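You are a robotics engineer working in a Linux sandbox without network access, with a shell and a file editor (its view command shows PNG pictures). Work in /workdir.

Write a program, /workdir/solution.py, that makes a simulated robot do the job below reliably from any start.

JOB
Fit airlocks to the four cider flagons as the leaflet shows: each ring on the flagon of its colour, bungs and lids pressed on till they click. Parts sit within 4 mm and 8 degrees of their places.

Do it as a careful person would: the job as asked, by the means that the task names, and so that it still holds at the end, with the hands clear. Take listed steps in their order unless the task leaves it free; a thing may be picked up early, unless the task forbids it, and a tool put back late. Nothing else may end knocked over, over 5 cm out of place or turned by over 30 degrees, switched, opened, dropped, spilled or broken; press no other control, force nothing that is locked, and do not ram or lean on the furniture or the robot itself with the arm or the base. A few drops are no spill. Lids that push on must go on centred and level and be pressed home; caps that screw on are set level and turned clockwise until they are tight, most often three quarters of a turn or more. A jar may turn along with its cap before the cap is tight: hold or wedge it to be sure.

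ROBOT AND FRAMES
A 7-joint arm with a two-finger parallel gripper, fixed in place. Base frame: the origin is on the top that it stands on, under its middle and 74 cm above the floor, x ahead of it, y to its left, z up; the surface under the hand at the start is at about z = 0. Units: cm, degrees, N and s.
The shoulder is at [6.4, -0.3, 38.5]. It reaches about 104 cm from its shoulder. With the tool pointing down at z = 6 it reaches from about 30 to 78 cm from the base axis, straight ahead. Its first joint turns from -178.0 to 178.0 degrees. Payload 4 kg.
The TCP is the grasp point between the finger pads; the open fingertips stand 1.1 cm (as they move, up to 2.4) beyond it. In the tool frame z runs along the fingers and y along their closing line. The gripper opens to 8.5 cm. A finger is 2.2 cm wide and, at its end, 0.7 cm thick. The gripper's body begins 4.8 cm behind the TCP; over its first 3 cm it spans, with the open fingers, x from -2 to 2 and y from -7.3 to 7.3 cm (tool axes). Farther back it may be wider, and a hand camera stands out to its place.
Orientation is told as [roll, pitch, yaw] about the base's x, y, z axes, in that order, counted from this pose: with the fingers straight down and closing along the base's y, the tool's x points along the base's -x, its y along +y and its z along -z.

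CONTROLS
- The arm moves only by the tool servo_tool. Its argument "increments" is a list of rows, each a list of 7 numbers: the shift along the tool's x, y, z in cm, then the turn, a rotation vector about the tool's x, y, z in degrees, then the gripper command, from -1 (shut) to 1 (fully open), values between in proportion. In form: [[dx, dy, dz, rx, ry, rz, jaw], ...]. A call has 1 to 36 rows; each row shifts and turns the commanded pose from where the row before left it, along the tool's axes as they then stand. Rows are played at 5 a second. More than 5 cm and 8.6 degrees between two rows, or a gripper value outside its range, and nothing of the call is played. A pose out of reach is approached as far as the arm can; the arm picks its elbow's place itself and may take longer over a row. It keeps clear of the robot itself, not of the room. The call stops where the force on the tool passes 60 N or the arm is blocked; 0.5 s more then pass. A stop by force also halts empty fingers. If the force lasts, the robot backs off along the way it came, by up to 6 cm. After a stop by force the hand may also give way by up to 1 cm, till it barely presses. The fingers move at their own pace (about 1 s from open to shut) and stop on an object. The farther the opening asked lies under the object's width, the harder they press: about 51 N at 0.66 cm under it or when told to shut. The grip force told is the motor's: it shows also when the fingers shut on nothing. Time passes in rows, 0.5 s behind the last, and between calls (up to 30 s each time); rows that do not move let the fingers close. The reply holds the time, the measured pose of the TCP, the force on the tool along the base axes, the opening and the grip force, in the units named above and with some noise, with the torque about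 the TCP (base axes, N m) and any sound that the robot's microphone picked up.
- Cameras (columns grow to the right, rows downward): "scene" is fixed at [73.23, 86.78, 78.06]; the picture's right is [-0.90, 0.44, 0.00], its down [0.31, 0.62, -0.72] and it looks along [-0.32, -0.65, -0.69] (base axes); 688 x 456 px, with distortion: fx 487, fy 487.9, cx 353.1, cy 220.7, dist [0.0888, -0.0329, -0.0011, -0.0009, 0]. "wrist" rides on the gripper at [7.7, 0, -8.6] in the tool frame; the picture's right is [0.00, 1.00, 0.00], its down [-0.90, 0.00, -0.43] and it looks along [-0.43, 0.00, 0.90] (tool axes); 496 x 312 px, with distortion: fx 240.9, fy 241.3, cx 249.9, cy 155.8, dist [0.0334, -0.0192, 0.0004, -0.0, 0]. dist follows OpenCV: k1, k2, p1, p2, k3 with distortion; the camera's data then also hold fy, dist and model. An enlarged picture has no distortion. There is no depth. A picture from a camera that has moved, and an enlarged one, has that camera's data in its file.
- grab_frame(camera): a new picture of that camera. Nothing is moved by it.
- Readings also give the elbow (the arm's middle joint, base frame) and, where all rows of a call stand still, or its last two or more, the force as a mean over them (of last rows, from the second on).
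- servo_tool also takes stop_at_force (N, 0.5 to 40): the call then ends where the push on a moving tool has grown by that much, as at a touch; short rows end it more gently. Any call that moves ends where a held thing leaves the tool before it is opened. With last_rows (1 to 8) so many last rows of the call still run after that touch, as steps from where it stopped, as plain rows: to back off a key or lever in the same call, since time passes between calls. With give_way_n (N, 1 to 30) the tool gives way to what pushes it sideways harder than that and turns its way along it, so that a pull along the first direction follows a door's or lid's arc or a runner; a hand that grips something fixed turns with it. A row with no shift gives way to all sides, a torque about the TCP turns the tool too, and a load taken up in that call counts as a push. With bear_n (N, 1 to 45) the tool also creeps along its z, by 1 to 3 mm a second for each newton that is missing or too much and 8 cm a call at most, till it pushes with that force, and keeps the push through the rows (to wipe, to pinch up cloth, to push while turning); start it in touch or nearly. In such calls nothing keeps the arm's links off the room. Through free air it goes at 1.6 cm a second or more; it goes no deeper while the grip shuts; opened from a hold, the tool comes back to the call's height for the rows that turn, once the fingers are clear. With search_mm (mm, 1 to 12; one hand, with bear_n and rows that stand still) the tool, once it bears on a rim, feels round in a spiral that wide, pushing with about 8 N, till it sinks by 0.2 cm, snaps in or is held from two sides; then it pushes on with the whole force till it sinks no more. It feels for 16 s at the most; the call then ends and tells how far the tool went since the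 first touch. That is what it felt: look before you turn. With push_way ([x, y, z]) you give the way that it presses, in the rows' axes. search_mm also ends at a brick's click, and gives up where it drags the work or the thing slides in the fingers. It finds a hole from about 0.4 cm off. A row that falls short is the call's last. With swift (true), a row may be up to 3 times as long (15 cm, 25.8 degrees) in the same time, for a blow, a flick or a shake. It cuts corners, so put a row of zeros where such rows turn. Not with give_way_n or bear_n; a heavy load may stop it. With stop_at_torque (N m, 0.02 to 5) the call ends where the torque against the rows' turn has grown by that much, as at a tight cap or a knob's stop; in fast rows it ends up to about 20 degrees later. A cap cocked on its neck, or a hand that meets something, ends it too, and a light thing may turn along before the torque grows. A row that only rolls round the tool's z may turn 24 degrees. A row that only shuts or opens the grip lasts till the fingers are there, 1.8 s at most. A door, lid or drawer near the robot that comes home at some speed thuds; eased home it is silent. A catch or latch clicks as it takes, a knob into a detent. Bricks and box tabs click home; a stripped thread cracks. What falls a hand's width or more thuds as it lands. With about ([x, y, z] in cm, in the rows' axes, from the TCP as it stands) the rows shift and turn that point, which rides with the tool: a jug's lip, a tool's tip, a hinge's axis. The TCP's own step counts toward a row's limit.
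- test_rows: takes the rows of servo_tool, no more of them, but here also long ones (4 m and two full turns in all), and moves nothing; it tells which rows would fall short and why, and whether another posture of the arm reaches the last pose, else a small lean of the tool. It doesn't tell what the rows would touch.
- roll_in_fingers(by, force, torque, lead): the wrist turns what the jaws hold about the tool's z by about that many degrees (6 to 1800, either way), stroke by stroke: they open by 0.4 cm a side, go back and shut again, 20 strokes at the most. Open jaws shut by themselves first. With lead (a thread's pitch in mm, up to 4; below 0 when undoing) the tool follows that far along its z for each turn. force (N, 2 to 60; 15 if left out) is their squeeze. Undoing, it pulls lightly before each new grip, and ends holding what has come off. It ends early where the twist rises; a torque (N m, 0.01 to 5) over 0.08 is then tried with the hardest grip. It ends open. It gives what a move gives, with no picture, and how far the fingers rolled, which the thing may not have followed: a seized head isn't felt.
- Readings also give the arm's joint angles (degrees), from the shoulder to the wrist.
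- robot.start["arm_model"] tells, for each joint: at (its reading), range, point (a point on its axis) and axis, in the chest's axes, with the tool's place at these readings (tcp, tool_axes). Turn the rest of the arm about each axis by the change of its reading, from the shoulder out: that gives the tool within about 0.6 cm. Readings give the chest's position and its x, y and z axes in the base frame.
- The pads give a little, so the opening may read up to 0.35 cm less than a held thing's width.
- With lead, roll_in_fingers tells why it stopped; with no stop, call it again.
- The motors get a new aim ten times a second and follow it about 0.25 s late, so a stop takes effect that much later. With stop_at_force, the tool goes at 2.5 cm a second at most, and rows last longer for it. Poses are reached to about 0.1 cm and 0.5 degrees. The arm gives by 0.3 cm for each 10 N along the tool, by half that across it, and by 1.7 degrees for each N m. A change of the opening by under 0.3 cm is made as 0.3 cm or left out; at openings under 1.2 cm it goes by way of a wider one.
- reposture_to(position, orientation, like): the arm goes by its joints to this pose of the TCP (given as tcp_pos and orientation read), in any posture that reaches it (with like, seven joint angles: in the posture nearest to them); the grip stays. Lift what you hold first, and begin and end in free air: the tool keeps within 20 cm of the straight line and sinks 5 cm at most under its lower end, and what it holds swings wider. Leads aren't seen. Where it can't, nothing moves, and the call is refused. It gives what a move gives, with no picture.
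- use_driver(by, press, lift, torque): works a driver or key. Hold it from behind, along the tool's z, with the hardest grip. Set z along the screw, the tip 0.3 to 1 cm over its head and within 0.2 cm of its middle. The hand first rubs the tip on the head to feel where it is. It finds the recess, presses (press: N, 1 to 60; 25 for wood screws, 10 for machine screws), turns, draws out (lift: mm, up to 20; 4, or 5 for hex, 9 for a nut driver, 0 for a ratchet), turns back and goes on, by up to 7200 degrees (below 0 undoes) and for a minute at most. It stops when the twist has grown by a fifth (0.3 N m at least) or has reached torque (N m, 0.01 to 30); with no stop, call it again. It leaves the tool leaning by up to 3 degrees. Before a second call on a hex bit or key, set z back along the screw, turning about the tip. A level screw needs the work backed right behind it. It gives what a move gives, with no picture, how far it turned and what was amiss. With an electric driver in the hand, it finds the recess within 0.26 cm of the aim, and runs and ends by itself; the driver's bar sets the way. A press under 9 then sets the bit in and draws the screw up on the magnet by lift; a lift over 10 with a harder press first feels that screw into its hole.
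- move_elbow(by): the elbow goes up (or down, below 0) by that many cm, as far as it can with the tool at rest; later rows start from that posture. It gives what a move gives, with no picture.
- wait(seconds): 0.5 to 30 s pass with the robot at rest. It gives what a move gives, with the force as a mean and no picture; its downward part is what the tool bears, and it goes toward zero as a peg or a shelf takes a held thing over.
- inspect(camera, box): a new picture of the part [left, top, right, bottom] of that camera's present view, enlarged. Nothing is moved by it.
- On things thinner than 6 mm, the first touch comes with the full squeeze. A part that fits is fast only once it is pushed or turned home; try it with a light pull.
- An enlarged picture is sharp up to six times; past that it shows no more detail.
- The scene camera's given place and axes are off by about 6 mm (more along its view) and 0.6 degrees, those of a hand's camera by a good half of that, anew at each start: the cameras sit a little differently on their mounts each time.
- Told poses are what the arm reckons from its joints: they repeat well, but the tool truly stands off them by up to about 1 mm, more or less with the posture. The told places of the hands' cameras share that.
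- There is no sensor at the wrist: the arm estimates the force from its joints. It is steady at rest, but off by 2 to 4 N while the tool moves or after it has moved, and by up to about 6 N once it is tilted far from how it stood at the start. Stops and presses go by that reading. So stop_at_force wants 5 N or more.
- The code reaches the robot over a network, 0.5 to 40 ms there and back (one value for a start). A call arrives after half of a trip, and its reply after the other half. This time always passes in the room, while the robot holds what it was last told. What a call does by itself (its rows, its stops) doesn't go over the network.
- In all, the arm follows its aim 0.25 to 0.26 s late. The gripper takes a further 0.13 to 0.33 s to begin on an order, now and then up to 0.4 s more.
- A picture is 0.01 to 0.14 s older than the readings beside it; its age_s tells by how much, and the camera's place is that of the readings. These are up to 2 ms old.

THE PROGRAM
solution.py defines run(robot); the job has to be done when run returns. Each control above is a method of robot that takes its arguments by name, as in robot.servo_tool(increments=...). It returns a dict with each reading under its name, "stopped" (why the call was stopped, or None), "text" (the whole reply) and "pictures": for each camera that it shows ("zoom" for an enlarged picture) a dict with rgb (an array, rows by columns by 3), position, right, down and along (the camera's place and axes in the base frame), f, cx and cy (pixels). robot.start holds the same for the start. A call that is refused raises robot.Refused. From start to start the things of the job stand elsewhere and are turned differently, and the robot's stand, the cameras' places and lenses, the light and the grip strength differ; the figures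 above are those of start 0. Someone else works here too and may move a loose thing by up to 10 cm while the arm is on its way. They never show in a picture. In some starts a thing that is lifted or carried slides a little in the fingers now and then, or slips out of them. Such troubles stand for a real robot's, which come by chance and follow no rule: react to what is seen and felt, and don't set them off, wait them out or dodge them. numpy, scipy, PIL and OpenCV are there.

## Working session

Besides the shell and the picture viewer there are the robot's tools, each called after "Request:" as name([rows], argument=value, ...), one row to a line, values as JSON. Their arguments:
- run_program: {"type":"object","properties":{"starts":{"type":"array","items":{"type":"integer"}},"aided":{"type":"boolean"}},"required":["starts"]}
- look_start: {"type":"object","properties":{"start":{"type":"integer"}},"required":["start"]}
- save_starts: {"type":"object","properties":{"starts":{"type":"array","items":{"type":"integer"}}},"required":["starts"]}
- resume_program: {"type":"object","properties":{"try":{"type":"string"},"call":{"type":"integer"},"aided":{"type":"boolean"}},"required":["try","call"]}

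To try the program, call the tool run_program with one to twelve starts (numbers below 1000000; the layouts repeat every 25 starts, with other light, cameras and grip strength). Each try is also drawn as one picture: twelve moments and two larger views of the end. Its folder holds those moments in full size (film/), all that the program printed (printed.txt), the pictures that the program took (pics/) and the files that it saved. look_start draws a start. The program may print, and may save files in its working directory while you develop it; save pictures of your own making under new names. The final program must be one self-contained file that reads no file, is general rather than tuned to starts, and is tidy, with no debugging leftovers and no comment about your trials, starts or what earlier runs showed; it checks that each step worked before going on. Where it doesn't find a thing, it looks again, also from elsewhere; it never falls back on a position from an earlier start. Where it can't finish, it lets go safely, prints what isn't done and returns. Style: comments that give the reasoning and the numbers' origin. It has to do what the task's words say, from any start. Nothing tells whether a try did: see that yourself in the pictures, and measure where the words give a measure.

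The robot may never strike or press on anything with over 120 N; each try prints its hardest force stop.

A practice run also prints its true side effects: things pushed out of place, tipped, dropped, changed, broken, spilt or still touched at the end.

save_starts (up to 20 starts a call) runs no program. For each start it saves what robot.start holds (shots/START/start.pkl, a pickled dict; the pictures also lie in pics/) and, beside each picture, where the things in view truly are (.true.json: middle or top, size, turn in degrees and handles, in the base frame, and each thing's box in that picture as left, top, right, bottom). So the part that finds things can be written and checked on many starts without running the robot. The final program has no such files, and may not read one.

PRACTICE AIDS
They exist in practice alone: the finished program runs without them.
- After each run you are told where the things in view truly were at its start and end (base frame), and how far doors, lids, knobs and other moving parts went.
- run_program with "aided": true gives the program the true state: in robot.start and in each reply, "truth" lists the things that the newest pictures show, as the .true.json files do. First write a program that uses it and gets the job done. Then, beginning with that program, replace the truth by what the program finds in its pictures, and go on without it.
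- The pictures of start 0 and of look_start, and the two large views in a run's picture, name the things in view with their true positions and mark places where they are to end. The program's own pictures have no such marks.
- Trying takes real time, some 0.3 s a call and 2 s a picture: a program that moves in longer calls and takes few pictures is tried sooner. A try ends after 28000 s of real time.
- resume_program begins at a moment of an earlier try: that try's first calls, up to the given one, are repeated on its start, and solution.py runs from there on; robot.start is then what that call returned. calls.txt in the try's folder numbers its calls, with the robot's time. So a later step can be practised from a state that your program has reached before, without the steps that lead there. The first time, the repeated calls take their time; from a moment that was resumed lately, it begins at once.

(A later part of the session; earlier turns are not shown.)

View /tmp/m.png

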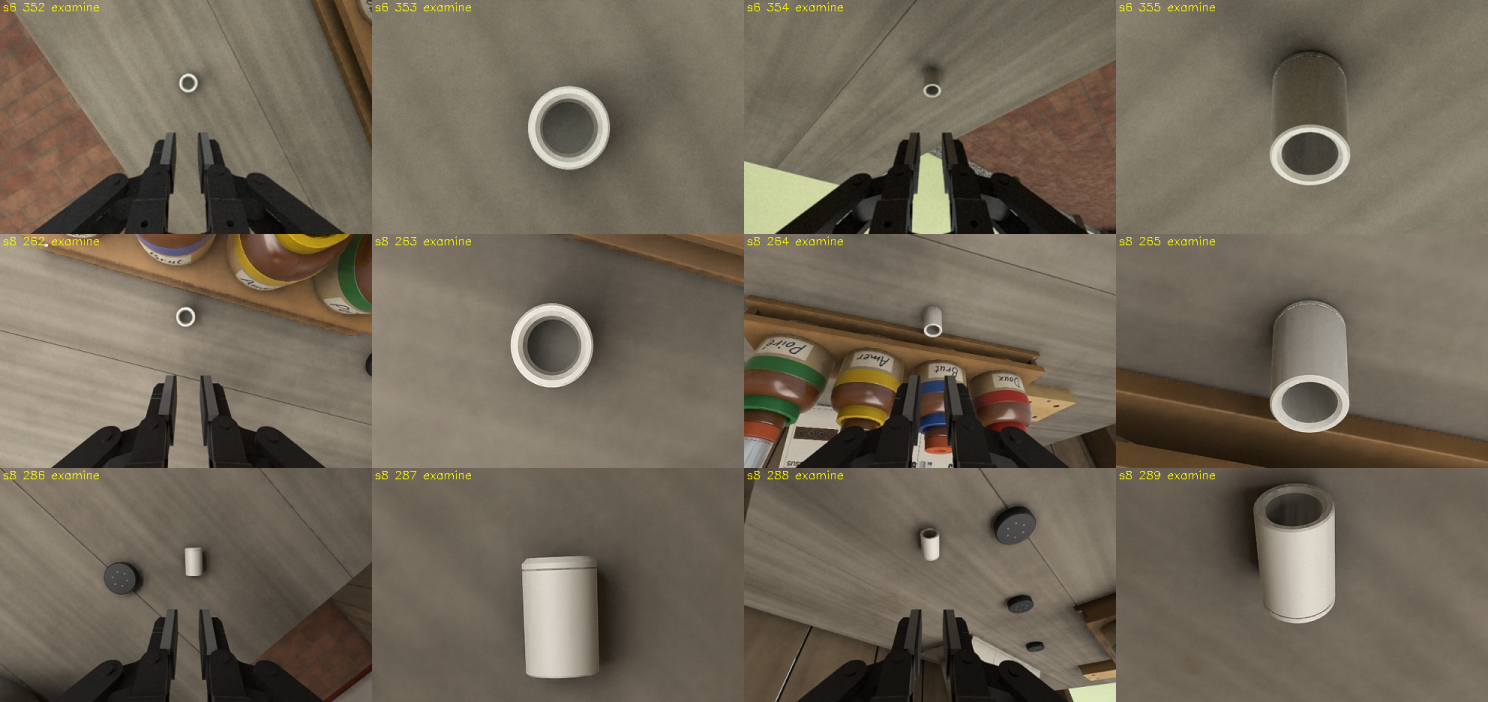

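```bash
cd /workdir && wc -l src/* && cat dev/build.sh && cat src/0_head.py src/1_shapes.py
```

```text
    76 src/0_head.py
    68 src/1_shapes.py
   261 src/2_arm.py
   330 src/3_vision.py
   151 src/4_bench.py
   361 src/5_parts.py
   117 src/6_plan.py
   502 src/7_job.py
  1866 total
#!/bin/bash
cd /workdir; cat src/[0-9]*.py "$@" > solution.py; python3 -m py_compile solution.py; cat src/[0-9]*.py > dev/sol.py
"""Fit airlocks to four cider flagons: rings, bungs, cups, bells and lids, in the leaflet's order.

Lengths are in cm, angles in degrees and forces in N; places are in the base frame unless named otherwise.
"""
from contextlib import suppress
from dataclasses import dataclass, field, replace
from itertools import compress, permutations, product

import cv2
import numpy as np
from scipy import ndimage
from scipy.optimize import least_squares
from scipy.spatial.transform import Rotation

UP = np.array([0.0, 0.0, 1.0])
TOOL_DOWN = np.diag([-1.0, 1.0, -1.0])  # the tool's axes at orientation [0, 0, 0]


class Trouble(Exception):
    """A step didn't work; its text says what was seen or felt."""


class Lost(Trouble):
    """The part is no longer in the fingers."""


def unit(v):
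    return v / np.maximum(np.linalg.norm(v, axis=-1, keepdims=True), 1e-9)


def turn(axis, degrees):
    """Rotation matrices about 'x', 'y' or 'z'; degrees may be an array."""
    a = np.radians(np.asarray(degrees, float))
    i, j = {"x": (1, 2), "y": (2, 0), "z": (0, 1)}[axis]
    m = np.zeros(a.shape + (3, 3)) + np.eye(3)
    m[..., i, i] = m[..., j, j] = np.cos(a)
    m[..., j, i], m[..., i, j] = np.sin(a), -np.sin(a)
    return m


def rotation(vector):
    """The rotation matrix for a rotation vector in degrees."""
    return Rotation.from_rotvec(vector, degrees=True).as_matrix()


def tool_axes(yaw, tilt):
    """The tool with a level closing line; a tilt above 0 points the fingers away from the camera's side."""
    return turn("z", yaw) @ turn("y", -np.asarray(tilt, float)) @ TOOL_DOWN


def swing(a, b):
    """The smallest rotation that takes direction a to direction b."""
    return Rotation.align_vectors([b], [a])[0].as_matrix()


def angle_between(a, b):
    return float(np.degrees(np.arccos(np.clip(unit(a) @ unit(b), -1, 1))))


def across(axis):
    """Two unit vectors square to the axis and to each other."""
    first = unit(np.cross(UP if abs(axis[2]) < 0.9 else [0.0, 1.0, 0.0], axis))
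    return first, np.cross(axis, first)


def circles(rings, count):
    """Points on level circles (radius, z) round the z axis, count on each."""
    a = np.linspace(0, 2 * np.pi, count, endpoint=False)
    return np.vstack([np.c_[radius * np.cos(a), radius * np.sin(a), np.full(count, z)] for radius, z in rings])


def grid(*values):
    """All combinations of the values, as one flat array for each."""
    return [g.ravel() for g in np.meshgrid(*values, indexing="ij")]


# ---------------------------------------------------------------------------------------------------------
# The things. All measures come from pictures of the hand's camera, taken from several sides.
# ---------------------------------------------------------------------------------------------------------

@dataclass(frozen=True, eq=False)
class Shape:
    """A round thing, with z counted along its axis from its foot."""
    name: str
    radius: float
    height: float
    rims: tuple  # sharp circular edges: (radius, z)
    walls: tuple = ()  # cylinders whose flanks show: (radius, from z, to z); the fingers take the first
    opaque: tuple = ()  # what hides edges: (inner radius, outer radius, from z, to z)
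    colours: tuple = ()  # those that it comes in
    marks: tuple = ()  # circles that show its colour from any side: (radius, z)
    badge: tuple = ()  # circles through a pattern by its top, where the outline doesn't tell top from foot
    plainness: float = 0.8  # the score that its edges usually get
    tilts: tuple = (0, 90, 180)  # the angles from upright at which it can rest on the bench
    reach: float = 0.0  # the z down to which the fingers may go without being in the way when it is fitted
    squeeze: float = 0.55  # this far under its width the fingers press with 25 N: firm, and no harm to thin plastic
    entry: float = 0.0  # the height over the bench at which its foot meets what takes it
    release: float = 0.0  # ... at which it is let go
    seat: float = 0.0  # ... and at which it is home

    @property
    def mouth(self):
        """Only the edges of its top."""
        return replace(self, rims=tuple(rim for rim in self.rims if rim[1] > self.height - 0.3), walls=())


RING_COLOURS = ("red", "blue", "yellow", "green")
RING = Shape("ring", 2.7, 1.2, rims=((2.7, 1.15), (2.7, 0.04), (2.06, 1.05), (2.06, 0.16)),
             walls=((2.7, 0, 1.2),), opaque=((2.06, 2.7, 0, 1.2),), colours=RING_COLOURS, marks=((2.4, 0.9),),
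             tilts=(0, 90),  # it is the same either way up
             reach=0.25, entry=12.7, release=10.45, seat=10.45)
BUNG = Shape("bung", 1.8, 2.9, rims=((1.8, 2.87), (1.8, 1.76), (0.73, 2.9), (0.52, 2.7), (1.27, 0.05)),
             walls=((1.8, 1.75, 2.9), (1.36, 0.3, 1.75)), opaque=((0.74, 1.8, 1.75, 2.9), (0.52, 1.3, 0, 2.7)),
             colours=("orange",), marks=((1.25, 2.7),),
             tilts=(0, 71, 180),  # on its side it rests on its collar and its plug
             reach=1.95, squeeze=0.8, entry=12.7, release=11.1, seat=10.97)
CUP = Shape("cup", 1.7, 7.8, rims=((1.7, 7.78), (1.43, 7.7), (1.7, 2.68), (0.54, 6.26), (0.45, 0.05)),
            walls=((1.7, 2.7, 7.8), (0.5, 0.1, 2.7)),
            opaque=((-1, 1.7, 2.7, 3.0), (1.43, 1.7, 2.7, 7.7), (-1, 0.47, 0.05, 6.2)),
            colours=("clear",), marks=((0.1, 1.3), (1.2, 3.5), (1.2, 5.3), (1.2, 7.2)), plainness=0.65,
            reach=4.6, entry=13.87, release=11.2, seat=11.2)
BELL = Shape("bell", 1.065, 3.3, rims=((1.065, 3.17), (1.065, 0.02)),
             walls=((1.065, 0, 3.3),), opaque=((-1, 1.065, 0, 3.17),), colours=("white",), marks=((0.55, 3.3),),
             badge=((1.065, 2.92), (1.065, 2.975), (1.065, 3.03)),  # a dark seam
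             plainness=0.7, reach=2.3, entry=19.0, release=16.9, seat=14.65)
LID = Shape("lid", 2.055, 1.3, rims=((1.93, 1.3), (2.055, 1.18), (2.055, 0.06)),
            walls=((2.055, 0, 1.3),), opaque=((-1, 2.055, 0, 1.18), (-1, 1.93, 0, 1.3)),
            colours=("dark",), marks=((1.5, 0.9),),
            badge=((0.82, 1.3), (0.9, 1.3), (0.98, 1.3)),  # six light dots
            reach=0.25, entry=19.0, release=18.4, seat=18.25)
PARTS = (RING, BUNG, CUP, BELL, LID)  # in the leaflet's order

NECK_TOP = 12.7
NECK = Shape("neck", 1.9, NECK_TOP, rims=((1.88, NECK_TOP), (1.55, NECK_TOP), (1.39, NECK_TOP - 0.17)),
             opaque=((1.5, 1.88, 10, NECK_TOP - 0.1),))
FLAGON_RADIUS, FLAGON_PITCH = 4.3, 9.5
BAND = (3.9, 7.65)  # a circle just inside the coloured band: its radius and height
TRAY = np.array([19.7, 5.25, 3.65])  # half its length, half its width, and its height
TRAY_FOOT = np.array([19.7, 5.6, 1.1])
BLOCK_TOP = 3.05
BLOCK = [(x, y, BLOCK_TOP) for x, y in ((-5.95, -5.95), (5.95, -5.95), (5.95, 5.95), (-5.95, 5.95))]
LEAFLET = [(-21, 0, 0.1), (21, 0, 0.1), (21, -15.1, 26.3), (-21, -15.1, 26.3)]  # it faces +y and leans back by 30
```

```bash
cd /workdir && cat src/2_arm.py src/3_vision.py
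```

```text
# ---------------------------------------------------------------------------------------------------------
# The arm: reach, bulk and motion
# ---------------------------------------------------------------------------------------------------------

# From the robot's arm_model with all joints at zero; the links' 1 cm side steps are left out.
SHOULDER = np.array([6.0, 0.0, 38.5])
UPPER_ARM, FOREARM, WRIST_TO_TCP = 42.08, 31.43, 30.95
# The joints' ranges less a reserve, which covers those side steps and the last corrections.
JOINT_LOW = np.array([-165, -120, -1, 14, -91, -110, -163])
JOINT_HIGH = np.array([165, 120, 1, 140, 91, 110, 163])
ARM_REACH = 104
FULL_OPENING = 8.5


def posture(pos, axes):
    """Joint angles, with the elbow up and the wrist not flipped, for one or many poses of the tool."""
    wrist = pos - WRIST_TO_TCP * axes[..., 2] - SHOULDER
    reach = np.linalg.norm(wrist, axis=-1)
    bend = np.arccos(np.clip((reach ** 2 - UPPER_ARM ** 2 - FOREARM ** 2) / (2 * UPPER_ARM * FOREARM), -1, 1))
    lean = np.arccos(wrist[..., 2] / reach) - np.arctan2(FOREARM * np.sin(bend), UPPER_ARM + FOREARM * np.cos(bend))
    q1, q2, q4 = np.degrees([np.arctan2(wrist[..., 1], wrist[..., 0]), lean, bend])
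    m = np.swapaxes(turn("z", q1) @ turn("y", q2 + q4), -1, -2) @ axes @ turn("z", 180)
    side = np.where(m[..., 0, 2] < 0, -1, 1)
    q5 = -np.degrees(np.arctan2(side * m[..., 1, 2], side * m[..., 0, 2]))
    q6 = side * np.degrees(np.arccos(np.clip(m[..., 2, 2], -1, 1)))
    q7 = -np.degrees(np.arctan2(side * m[..., 2, 1], -side * m[..., 2, 0]))
    return np.stack([q1, q2, 0 * q1, q4, q5, q6, q7], -1)


def reachable(q):
    return ((q > JOINT_LOW) & (q < JOINT_HIGH)).all(-1)


def tool_pose(q):
    """The inverse of posture()."""
    upper = turn("z", q[..., 0]) @ turn("y", q[..., 1])
    fore = upper @ turn("y", q[..., 3])
    axes = fore @ turn("z", -q[..., 4]) @ turn("y", q[..., 5]) @ turn("z", 180 - q[..., 6])
    return SHOULDER + UPPER_ARM * upper[..., 2] + FOREARM * fore[..., 2] + WRIST_TO_TCP * axes[..., 2], axes


def fingertip(opening):
    """How far the tips stand beyond the TCP: the fingers swing on 5.75 cm links, from 1.1 (open) to 2.4."""
    return 1.1 + np.sqrt(5.75 ** 2 - (opening / 2 - 0.55) ** 2) - 4.4


def finger_balls(opening):
    """Balls (x, y, z, radius) that fill both fingers with their links, in the tool frame."""
    tip, y = fingertip(opening), opening / 2
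    balls = [(x, y + r, tip - back, r) for x in (-0.8, 0, 0.8)
             for back, r in ((0.3, 0.36), (0.9, 0.4), (1.6, 0.5), (2.4, 0.6), (3.2, 0.65))]
    knuckle = np.array([y + 2.6, tip - 5.1])
    crank = np.array([5.5 + opening / 12, -6.4 - opening / 3.7])
    joint, hub = np.array([y + 0.9, tip - 4.3]), np.array([1.3, -7.7])
    for a, b in ((knuckle, crank), (joint, hub), (joint, knuckle)):
        balls += [(x, *(a + (b - a) * t), 0.9) for x in (-1.2, 1.2) for t in (0, 0.33, 0.67, 1)]
    balls = np.array(balls)
    return np.vstack([balls, balls * [1, -1, 1, 1]])


# The rest of the hand as measured in the scene camera, with 0.5 cm to spare: the palm and the wrist, the camera
# on its bracket, the wide module behind it, and the box on the other side.
HAND_BALLS = np.array(
    [(0, y, -8.3, 2.7) for y in (-2, 0, 2)] + [(0, 0, z, 4.7) for z in (-12, -15, -18, -21, -24)]
    + [(0, 0, -30, 7.0), (8.2, 0, -9.7, 2.7), (5.3, 0, -11, 1.6)]
    + [(5.6, y, -15.7, 2.9) for y in (-2.7, 0, 2.7)] + [(-4.9, 0, z, 2.5) for z in (-9.1, -10.8)])


class Obstacles:
    """Upright cylinders (x, y, radius, bottom, top) and boxes (middle, axes, half sizes)."""

    def __init__(self, cylinders=(), boxes=()):
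        self.cylinders, self.boxes = list(cylinders), list(boxes)

    def __add__(self, other):
        return Obstacles(self.cylinders + other.cylinders, self.boxes + other.boxes)

    def distances(self, points):
        """From each point to each obstacle; below 0 inside one."""
        x, y, radius, bottom, top = np.reshape(self.cylinders, (-1, 5)).T
        side = np.hypot(points[..., :1] - x, points[..., 1:2] - y) - radius
        end = np.abs(points[..., 2:] - (top + bottom) / 2) - (top - bottom) / 2
        found = [np.where((side > 0) & (end > 0), np.hypot(side, end), np.maximum(side, end))]
        for middle, axes, half in self.boxes:
            over = np.abs((points - middle) @ axes) - half
            found.append((np.linalg.norm(np.maximum(over, 0), axis=-1) + np.minimum(over.max(-1), 0))[..., None])
        return np.concatenate(found, -1)

    def distance(self, points):
        return self.distances(points).min(-1, initial=99.0)

    def near(self, points, reach):
        """Those that come within reach of the points."""
        close = self.distances(points.reshape(-1, 3)).min(0) < reach
        return Obstacles(compress(self.cylinders, close), compress(self.boxes, close[len(self.cylinders):]))

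    def hide(self, eye, points):
        """Which of the points are hidden from the eye."""
        middle = points.mean(0)
        steps = np.arange(0.6, min(36, np.linalg.norm(eye - middle) - 3), 0.9)[:, None]
        about = self.near(middle + unit(eye - middle) * np.r_[[[0]], steps], np.linalg.norm(points - middle, axis=1).max() + 1)
        return (about.distance(points[:, None] + unit(eye - points)[:, None] * steps) < 0).any(-1)

    def clearance(self, pos, axes, opening, load=None):
        """The gap round the hand, its load (balls in the tool frame) and the forearm, for one or many poses.

        The bench counts for the hand's body only: how low the fingers go is the business of the grasp.
        """
        fingers = finger_balls(opening)
        balls = np.vstack([HAND_BALLS, fingers] if load is None else [HAND_BALLS, fingers, load])
        middles = pos[..., None, :] + balls[:, :3] @ np.swapaxes(axes, -1, -2)
        body, count = middles[..., :len(HAND_BALLS), :], len(HAND_BALLS)
        gap = (np.minimum(self.distance(body), body[..., 2]) - HAND_BALLS[:, 3]).min(-1)
        small = self.near(pos, 17).distance(middles[..., count:, :]) - balls[count:, 3]
        gap = np.minimum(gap, small.min(-1))
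        q = posture(pos, axes)
        back = -(turn("z", q[..., 0]) @ turn("y", q[..., 1] + q[..., 3]))[..., None, :, 2]
        forearm = (pos - WRIST_TO_TCP * axes[..., 2])[..., None, :] + back * np.arange(6.0, 32, 6)[:, None]
        return np.minimum(gap, (self.distance(forearm) - 6.0).min(-1))


# The robot's own stand, measured in the scene camera: the pedestal, the arm's column, the mast and the plate.
STAND = Obstacles([(0, 0, 9.8, 0, 6), (6, 0, 5.0, 9, 44), (-5.4, 17, 3.5, 9, 150), (-5.4, 17, 5.5, 9, 11.5)],
                  [(np.array([0.5, 3.2, 7.8]), np.eye(3), np.array([10.7, 18.0, 2.0]))])


class Arm:
    """Moves the robot, and keeps its last readings."""

    def __init__(self, robot):
        self.robot = robot
        self.opening = FULL_OPENING  # as last asked for
        self.load = None  # balls round what is held, in the tool frame
        self.clicks = 0
        self.read(robot.start)
        self.aim = (self.pos, self.axes)  # the commanded pose, from which the next row starts

    def read(self, reply):
        self.reply = reply
        self.pos = np.array(reply["tcp_pos"], float)
        self.axes = Rotation.from_euler("xyz", reply["orientation"], degrees=True).as_matrix() @ TOOL_DOWN
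        self.width = float(reply["grip_width"])
        self.force = np.array(reply["ft_force"], float)
        self.clicks += any(line.startswith("heard") and ("snap" in line or "click" in line)
                           for line in reply.get("text", "").splitlines())
        return reply

    @property
    def grips(self):
        """Whether something keeps the fingers from the opening that they were asked for."""
        return self.width > self.opening + 0.12 and self.reply["finger_force"] > 3

    def follow(self, poses, step=3.0, rest=2, **options):
        """Goes through the poses in straight lines and rests; returns why the robot stopped, if it did."""
        rows, (pos, axes) = [], self.aim
        for goal, goal_axes in poses:
            rotation = Rotation.from_matrix(axes.T @ goal_axes).as_rotvec(degrees=True)
            count = int(np.ceil(max(np.linalg.norm(goal - pos) / step, np.linalg.norm(rotation) / 8, 0.1)))
            for _ in range(count):
                rows.append([*(axes.T @ (goal - pos) / count), *(rotation / count)])
                axes = axes @ Rotation.from_rotvec(rotation / count, degrees=True).as_matrix()
            pos = goal
        rows = [[*map(float, row), 2 * self.opening / FULL_OPENING - 1] for row in rows + [[0] * 6] * rest]
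        for first in range(0, len(rows), 36):
            if self.read(self.robot.servo_tool(increments=rows[first:first + 36], **options))["stopped"]:
                break
        self.aim = (self.pos, self.axes) if self.reply["stopped"] or "bear_n" in options else (pos, axes)
        if self.load is not None and not self.grips:
            self.load = None
            raise Lost("the part has left the fingers")
        return self.reply["stopped"]

    def line(self, pos, axes=None, **options):
        return self.follow([(pos, self.aim[1] if axes is None else axes)], **options)

    def off(self, pos, axes):
        """How far the tool is from a pose, with a turn counted by what it does 6 cm from the TCP."""
        return np.linalg.norm(self.pos - pos) + 6 * Rotation.from_matrix(self.axes.T @ axes).magnitude()

    def settle(self, pos, axes, within):
        """Goes to a pose in free air, and makes up for what the joints' friction leaves of the way."""
        self.line(pos, axes)
        for _ in range(2):
            if self.off(pos, axes) > within:
                self.aim = (self.pos, self.axes)
                self.line(pos, axes)

    def grip(self, opening):
        self.opening, self.load = float(np.clip(opening, 0, FULL_OPENING)), None
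        self.follow([], rest=6)

    def feel_down(self, force):
        """Bears down on what is under the load, feels round for its hole, and pushes it in with that force."""
        self.follow([], bear_n=force, search_mm=3, push_way=(-UP @ self.axes).tolist())

    @staticmethod
    def raised(pos, axes, height):
        """The posture for this pose lifted to a height, and drawn in or out as far as the reach asks."""
        out = unit((pos - SHOULDER) * [1, 1, 0])
        shifts = np.array(sorted(np.arange(-24.0, 25, 2), key=abs))
        q = posture(pos + UP * max(height - pos[2], 0) + shifts[:, None] * out, axes + np.zeros((len(shifts), 3, 3)))
        return q[np.argmax(reachable(q))]

    def route(self, pos, axes, obstacles):
        """Poses from here to there that keep clear, or None.

        The way is straight in the joints' angles, which keeps every joint off its ends; if something is in the
        way, it is led over it, higher and higher.
        """
        opening = max(self.width, self.opening)
        ends = obstacles.clearance(np.array([self.pos, pos]), np.array([self.axes, axes]), opening, self.load)
        for height in (None, 16, 22, 28, 34, 40, 46):
            stations = [posture(self.pos, self.axes), posture(pos, axes)]
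            if height:
                stations[1:1] = [self.raised(self.pos, self.axes, height), self.raised(pos, axes, height)]
            way = [stations[0]]
            for a, b in zip(stations, stations[1:]):
                count = int(np.ceil(np.abs((b - a) * [1, 1, 1, 1, 0.4, 0.5, 0.35]).max() / 2.2 - 1e-3))
                way += [a + (b - a) * (i + 1) / count for i in range(count)]
            places, turns = tool_pose(np.array(way))
            # 3 cm to spare, as the arm cuts corners; near the ends only as much as the ends themselves have.
            need = np.minimum.reduce([np.full(len(way), 3.0),
                                      ends[0] - 0.15 + 0.15 * np.linalg.norm(places - self.pos, axis=1),
                                      ends[1] - 0.15 + 0.15 * np.linalg.norm(places - pos, axis=1)])
            over_bench = places[:, 2].min() > min(self.pos[2], pos[2], 12) - 0.5
            if over_bench and (obstacles.clearance(places, turns, opening, self.load) >= need).all():
                return list(zip(places[1:], turns[1:])) + [(pos, axes)]
        return None

    def travel(self, pos, axes, obstacles):
        """Goes to a pose in free air and comes to rest there; if that fails, it tries anew from high up."""
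        for attempt in range(3):
            if attempt:
                self.straighten(obstacles)
            poses = self.route(pos, axes, obstacles)
            if poses is None and attempt:
                raise Trouble("there is no clear way for the hand")
            if poses and not self.follow(poses, step=4.5, rest=3) and self.off(pos, axes) > 0.5:
                self.aim = (self.pos, self.axes)
                self.follow(self.route(pos, axes, obstacles) or [], rest=3)
            if self.off(pos, axes) < 1.0:
                return
        raise Trouble("the arm doesn't reach its pose")

    def straighten(self, obstacles):
        """Rises over everything and takes the posture that the planning counts on."""
        pos, axes = tool_pose(self.raised(self.pos, self.axes, 42))
        if np.linalg.norm(pos - self.pos) > 0.5:
            self.follow(self.route(pos, axes, obstacles) or [(pos, axes)])
        now = np.degrees(np.arctan2(self.pos[1], self.pos[0] - SHOULDER[0]))
        for bearing, yaw in product((now, now / 2, 0), (180, 120, 240)):  # away from the mast, if need be
            pos, axes = turn("z", bearing) @ [42.0, 0, 0] + [SHOULDER[0], 0, 42], tool_axes(bearing + yaw, 0)
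            angles = Rotation.from_matrix(axes @ TOOL_DOWN).as_euler("xyz", degrees=True)
            with suppress(self.robot.Refused):
                self.read(self.robot.reposture_to(position=pos.tolist(), orientation=angles.tolist(),
                                                  like=posture(pos, axes).tolist()))
                self.aim = (self.pos, self.axes)
                return
        raise Trouble("the arm can't change its posture")


# ---------------------------------------------------------------------------------------------------------
# Pictures: colours and edges
# ---------------------------------------------------------------------------------------------------------

def ramp(value, zero, one):
    return np.clip((value - zero) / (one - zero), 0, 1)


def sample(image, pixels):
    """The image at these (fractional) pixels; 0 outside it."""
    flat = np.ascontiguousarray(pixels.reshape(-1, 2), np.float32)
    padded = np.concatenate([flat, np.zeros((-len(flat) % 1024 + 1024, 2), np.float32)]).reshape(-1, 1024, 2)
    values = cv2.remap(image, padded, None, cv2.INTER_LINEAR).reshape((-1,) + image.shape[2:])
    return values[:len(flat)].reshape(pixels.shape[:-1] + image.shape[2:])


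def bench_colour(rgb):
    """The colour of the bench: the commonest weak tint in the middle of a picture that shows mostly bench."""
< truncated lines 280-313 >
... axes."""

    def __init__(self, picture, bench, error=np.zeros(6), hand=None):
        self.picture, self.bench = picture, bench
        self.hand = hand  # the fingers as obstacles to the sight, if the camera rides on the hand
        self.rgb = np.asarray(picture["rgb"], np.float32)
        self.size = np.array(self.rgb.shape[1::-1])
        self.focal = np.array([picture["f"], picture.get("fy", picture["f"])], float)
        self.middle = np.array([picture["cx"], picture["cy"]], float)
        self.dist = np.array(picture.get("dist", np.zeros(5)), float)
        self.told_axes = Rotation.from_matrix([picture[k] for k in ("right", "down", "along")]).as_matrix()
        self.correct(error)
        self.cache = {}

    def correct(self, error):
        self.eye = np.array(self.picture["position"], float) + error[:3] @ self.told_axes
        self.axes = Rotation.from_rotvec(error[3:6], degrees=True).as_matrix() @ self.told_axes
        return self

    def project(self, points):
        v = (points - self.eye) @ self.axes.T
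        xy = np.clip(v[..., :2] / np.maximum(v[..., 2:], 1e-3), -3, 3)
        k1, k2, p1, p2 = self.dist[:4]
        r2 = np.minimum((xy ** 2).sum(-1, keepdims=True), 2.0)  # past the picture's corners the formula folds back
        xy = xy * (1 + k1 * r2 + k2 * r2 ** 2 + 2 * (xy @ [p2, p1])[..., None]) + r2 * [p2, p1]
        return xy * self.focal + self.middle

    def rays(self, pixels):
        matrix = np.array([[self.focal[0], 0, self.middle[0]], [0, self.focal[1], self.middle[1]], [0, 0, 1]])
        xy = cv2.undistortPoints(np.array(pixels, float).reshape(-1, 1, 2), matrix, self.dist).reshape(-1, 2)
        return unit(np.c_[xy, np.ones(len(xy))] @ self.axes)

    def on_level(self, pixels, z):
        rays = self.rays(pixels)
        return self.eye + rays * (z - self.eye[2]) / np.minimum(rays[:, 2:], -1e-3)

    def scale(self, point):
        """Pixels to the cm at a point."""
        return self.focal[0] / max((point - self.eye) @ self.axes[2], 1.0)

    def frames(self, pixels, border=3):
        return ((pixels > border) & (pixels < self.size - 1 - border)).all(-1)

    def colour(self, name):
        """For each pixel, from 0 to 1, how well it shows the named colour."""
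        if "balanced" not in self.cache:
            self.cache["balanced"] = balance(self.rgb, self.bench)
        if name not in self.cache:
            red, green, blue = cv2.split(self.cache["balanced"])
            hue, saturation, _ = cv2.split(cv2.cvtColor(self.cache["balanced"], cv2.COLOR_RGB2HSV))
            if name in HUES:
                middle, tolerance, least = HUES[name]
                off = np.abs((hue - middle + 180) % 360 - 180)
                share = ramp(off, 1.7 * tolerance, tolerance) * ramp(saturation, least - 0.08, least + 0.08)
            else:
                # The bench is a warm grey, so clear, white and black plastic are all 10 to 30% bluer than it.
                share = ramp(np.log(blue / red), 0.04, 0.12) * ramp(saturation, 0.45, 0.35)
                if name == "white":
                    share *= np.maximum(ramp(green, 1.15, 1.35), ramp(self.rgb.min(-1), 225, 245))
                elif name == "dark":
                    share = np.maximum(share * ramp(green, 1.2, 0.95), ramp(green, 0.45, 0.3) * ramp(saturation, 0.45, 0.35))
                elif name == "clear":
                    share *= ramp(green, 0.55, 0.75)
            self.cache[name] = np.float32(share)
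        return self.cache[name]

    def slopes(self, blur):
        """The gradients' products xx, xy and yy over the channels, on a root scale that evens out light and shade."""
        if blur not in self.cache:
            image = cv2.GaussianBlur(np.sqrt(self.rgb + 8), (0, 0), blur)
            gx, gy = (cv2.Sobel(image, -1, *order, scale=blur / 8) for order in ((1, 0), (0, 1)))
            self.cache[blur] = cv2.merge([(a * b).sum(-1) for a, b in ((gx, gx), (gx, gy), (gy, gy))])
        return self.cache[blur]

    def edge(self, pixels, normals, blur):
        """How strong an edge runs square to the normals at these pixels, from 0 to 1."""
        xx, xy, yy = np.moveaxis(sample(self.slopes(blur), pixels), -1, 0)
        nx, ny = np.moveaxis(np.float32(normals), -1, 0)
        square = np.abs(xx * nx ** 2 + xy * (2 * nx * ny) + yy * ny ** 2)
        strength = np.maximum(np.sqrt(square) - np.sqrt(np.abs(xx + yy - square)), 0)
        return strength / (strength + 0.25)  # 0.25: a step of about 15 grey levels, well over the grain

    def shifted(self, points, shifts):
        """The points' pixels for each of many small shifts of them all."""
        pixels = self.project(points + 0.1 * np.eye(4, 3)[:, None])
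        return pixels[3] + np.tensordot(10 * shifts, pixels[:3] - pixels[3], 1)


@dataclass
class Outline:
    """Points on a shape's visible edges with the edges' directions, in a frame whose z is the shape's axis."""
    view: View
    points: np.ndarray
    tangents: np.ndarray

    def pixels(self, origin, frame):
        """The points' pixels and the edges' normals there."""
        places = origin + self.points @ frame.T
        pixels = self.view.project(places)
        return pixels, unit(self.view.project(places + 0.02 * self.tangents @ frame.T) - pixels)[:, ::-1] * [1, -1]

    def score(self, origin, frame, shifts, blur):
        """The mean strength of the edges, for each of the shifts."""
        pixels = self.view.shifted(origin + self.points @ frame.T, shifts)
        return self.view.edge(pixels, self.pixels(origin, frame)[1], blur).sum(-1) / max(len(self.points), 1)

    def snap(self, origin, frame, reach):
        """The best edge within reach (pixels) of each point: its pixel, its normal and its weight."""
        pixels, normals = self.pixels(origin, frame)
        steps = np.arange(-reach, reach + 0.01, 0.25)
        strength = self.view.edge(pixels[:, None] + steps[:, None] * normals[:, None], normals[:, None], 1.0)
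        peaks = np.zeros_like(strength)
        inner = strength[:, 1:-1]
        peaks[:, 1:-1] = inner * (inner >= strength[:, :-2]) * (inner >= strength[:, 2:])
        best = (peaks * (1 - 0.5 * (steps / reach) ** 2)).argmax(1)
        weight = ramp(peaks[np.arange(len(best)), best], 0.1, 0.4)
        return pixels + steps[best][:, None] * normals, normals, weight


def frame_of(axis):
    return np.column_stack([*across(axis), axis])


def hidden(view, points, others=None):
    """Which points lie outside a picture, or behind the fingers or the other things."""
    lost = ~view.frames(view.project(points))
    if view.hand is not None:
        lost |= view.hand(view.eye, points)
    return lost if others is None else lost | others.hide(view.eye, points)


def outline(shape, view, origin, frame, others=None):
    """The edges of a shape that a view shows: its rims, and the two flanks of each of its walls."""
    eye = (view.eye - origin) @ frame
    points, tangents = [], []
    for radius, z in shape.rims:
        a = np.linspace(0, 2 * np.pi, int(24 + 24 * radius), endpoint=False)
        points.append(np.c_[radius * np.cos(a), radius * np.sin(a), np.full(len(a), z)])
        tangents.append(np.c_[-np.sin(a), np.cos(a), 0 * a])
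    for radius, low, high in shape.walls:
        if np.hypot(*eye[:2]) > 1.5 * radius:
            z = np.arange(low + 0.15, high - 0.1, 0.2)
            for a in np.arctan2(eye[1], eye[0]) + np.array([-1, 1]) * np.arccos(radius / np.hypot(*eye[:2])):
                points.append(np.c_[np.full((len(z), 2), radius) * [np.cos(a), np.sin(a)], z])
                tangents.append(np.tile(UP, (len(z), 1)))
    points, tangents = np.vstack(points), np.vstack(tangents)
    seen = ~hidden(view, origin + points @ frame.T, others)
    rays = points[:, None] + unit(eye - points)[:, None] * np.geomspace(0.1, 6, 36)[:, None]
    r, z = np.hypot(rays[..., 0], rays[..., 1]), rays[..., 2]
    for inner, outer, low, high in shape.opaque:
        seen &= ~((r > inner + 0.02) & (r < outer - 0.02) & (z > low + 0.02) & (z < high - 0.02)).any(1)
    return Outline(view, points[seen], tangents[seen])


def fit_edges(outlines, place, start, spread, reaches=(4, 2.5, 1.5)):
    """Fits numbers to the pictures' edges, and tells the share of each outline that was found.

    place(numbers) gives (origin, frame) for each outline, and may correct the views on its way. spread tells how
    far each number is expected to lie from its start.
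    """
    start, spread = np.array(start, float), np.array(spread, float)
    numbers = start
    for reach in reaches:
        snaps = [o.snap(*pose, reach) for o, pose in zip(outlines, place(numbers))]

        def misses(x):
            return [((o.view.project(origin + o.points @ frame.T) - pixels) * normals).sum(1)
                    for o, (origin, frame), (pixels, normals, _) in zip(outlines, place(x), snaps)]

        def residuals(x):
            # Cauchy's loss: a point that snapped to some other edge hardly pulls.
            miss = np.concatenate(misses(x))
            pull = np.sign(miss) * np.sqrt(np.log1p((2.5 * miss / reach) ** 2)) * np.concatenate([s[2] for s in snaps])
            return np.r_[pull, (x - start) / spread]

        numbers = least_squares(residuals, numbers, x_scale=spread, max_nfev=12).x
    return numbers, [float((s[2] * (np.abs(m) < reaches[-1] / 1.5)).sum() / max(len(m), 20)) for m, s in zip(misses(numbers), snaps)]


def finger_shade(pos, axes, opening):
    """A test for what the fingers hide from the hand's camera."""
    tip, y = fingertip(opening), opening / 2

    def shade(eye, points):
        eye, points = (eye - pos) @ axes, (points - pos) @ axes
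        rays = points[..., None, :] + (eye - points)[..., None, :] * np.linspace(0, 1, 2)[:, None]
        shaded = np.zeros(points.shape[:-1], bool)
        boxes = [((-1.2, y - 0.05, tip - 4), (1.2, y + 1.4, tip + 0.1)), ((-2.1, y + 0.2, -9), (2.1, y + 3.6, tip - 3.2)),
                 ((-2.1, 0, -9), (2.1, y + 1, -4.8))]
        for (low, high), side in product(boxes, (1, -1)):
            a, b = rays[..., 0, :] * [1, side, 1], rays[..., 1, :] * [1, side, 1]
            t = (np.array([low, high]).reshape((2,) + (1,) * (a.ndim - 1) + (3,)) - a) / (b - a + 1e-9)
            shaded |= np.maximum(t.min(0).max(-1), 0) < np.minimum(t.max(0).min(-1), 1)
        return shaded

    return shade


class Eyes:
    """Takes pictures, and knows how the hand's camera truly sits."""

    def __init__(self, robot, arm):
        self.robot, self.arm = robot, arm
        self.error = np.zeros(6)
        self.first = robot.start["pictures"]["wrist"]
        self.bench = {name: bench_colour(picture["rgb"]) for name, picture in robot.start["pictures"].items()}
        told = View(self.first, None)
        self.mount = (told.eye - arm.pos) @ arm.axes  # the camera's place and axes in the tool frame
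        self.mount_axes = told.axes @ arm.axes

    def wrap(self, picture):
        return View(picture, self.bench["wrist"], self.error, finger_shade(self.arm.pos, self.arm.axes, self.arm.width))

    def imagine(self, pos, axes, opening):
        """The camera as it would stand with the tool at a pose."""
        then = dict(zip(("right", "down", "along"), self.mount_axes @ axes.T), position=pos + axes @ self.mount)
        return View({**self.first, **then}, None, self.error, finger_shade(pos, axes, opening))

    def scene(self):
        return View(self.robot.grab_frame(camera="scene")["pictures"]["scene"], self.bench["scene"])

    def wide(self):
        return self.wrap(self.robot.grab_frame(camera="wrist")["pictures"]["wrist"])

    def close(self, points, margin):
        """An enlarged picture of these points, with a margin (cm) round them."""
        points = np.reshape(points, (-1, 3))
        view = self.imagine(self.arm.pos, self.arm.axes, self.arm.width)
        pixels, extra = view.project(points), margin * view.scale(points.mean(0))
        half = np.maximum((np.ptp(pixels, axis=0) / 2 + extra), view.size / 12)  # no gain past six times
        half = np.minimum(view.size / 2, view.size * (half / view.size).max())
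        middle = np.clip((pixels.min(0) + pixels.max(0)) / 2, half, view.size - half)
        box = [int(round(v)) for v in (*(middle - half), *(middle + half))]
        return self.wrap(self.robot.inspect(camera="wrist", box=box)["pictures"]["zoom"])

    def go_and_face(self, target, distance, bench, lean=0, bearing=None):
        """Takes the camera to a pose that shows the target, clear of the fingers, from that distance.

        The sight should lean by about `lean` from straight down and, if given, the hand should have about that
        yaw; where the reach or the room doesn't allow it, the nearest pose that they do allow is taken.
        """
        obstacles, solid = bench.airspace(), bench.fixtures()
        yaw, tilt, far = grid(np.arange(0, 360, 15.0), np.arange(-65, 46, 10.0), distance * np.array([1, 1.2, 1.45]))
        axes = tool_axes(yaw, tilt)
        sight = turn("y", -15) @ UP  # 15 degrees off the tool's axis: in the upper, free part of the picture
        pos = target - (axes @ (self.mount + far[:, None] * sight)[..., None])[..., 0]
        q = posture(pos, axes)
        cost = (np.abs(np.abs(tilt + 15) - lean) + 60 * (far / distance - 1) + 0.1 * np.abs(tilt)
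                + 0.3 * np.maximum(15 - np.abs(q[:, 5]), 0))
        if bearing is None:
            cost += 0.04 * np.abs(q - posture(self.arm.pos, self.arm.axes)).sum(1)
        else:
            cost += 0.3 * np.abs((yaw - bearing + 180) % 360 - 180)
        usable = np.flatnonzero(reachable(q) & (pos[:, 2] > 9))
        usable = usable[obstacles.clearance(pos[usable], axes[usable], self.arm.opening, self.arm.load) > 2.5]
        for i in sorted(usable, key=lambda i: cost[i])[:60]:
            blocked = solid.hide(pos[i] + axes[i] @ self.mount, target[None] + 1.5 * UP)[0]
            if not blocked and self.arm.route(pos[i], axes[i], obstacles):
                self.arm.travel(pos[i], axes[i], obstacles)
                return True
        return False


def best_shift(shape, view, origin, frame, reach, others=None, weight=None, ways=np.eye(3)[:2]):
    """Where within reach of origin, along two ways, a shape's edges fit a view best, and their score there.

    The search is coarse first and then fine; weight(origin, shifts) may favour some places.
    """
    pixel, edges = 1 / view.scale(origin), outline(shape, view, origin, frame, others)
    if len(edges.points) < 20:
        return origin, 0.0
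    for blur in (3.0, 1.2) if reach > 14 * pixel else (1.2,):
        steps = np.arange(-reach, reach + 1e-6, max(0.8 * blur * pixel, reach / 30))
        shifts = np.column_stack(grid(steps, steps)) @ ways
        scores = edges.score(origin, frame, shifts, blur) * (1 if weight is None else weight(origin, shifts))
        origin, reach = origin + shifts[scores.argmax()], 5 * pixel
    return origin, float(scores.max())
```

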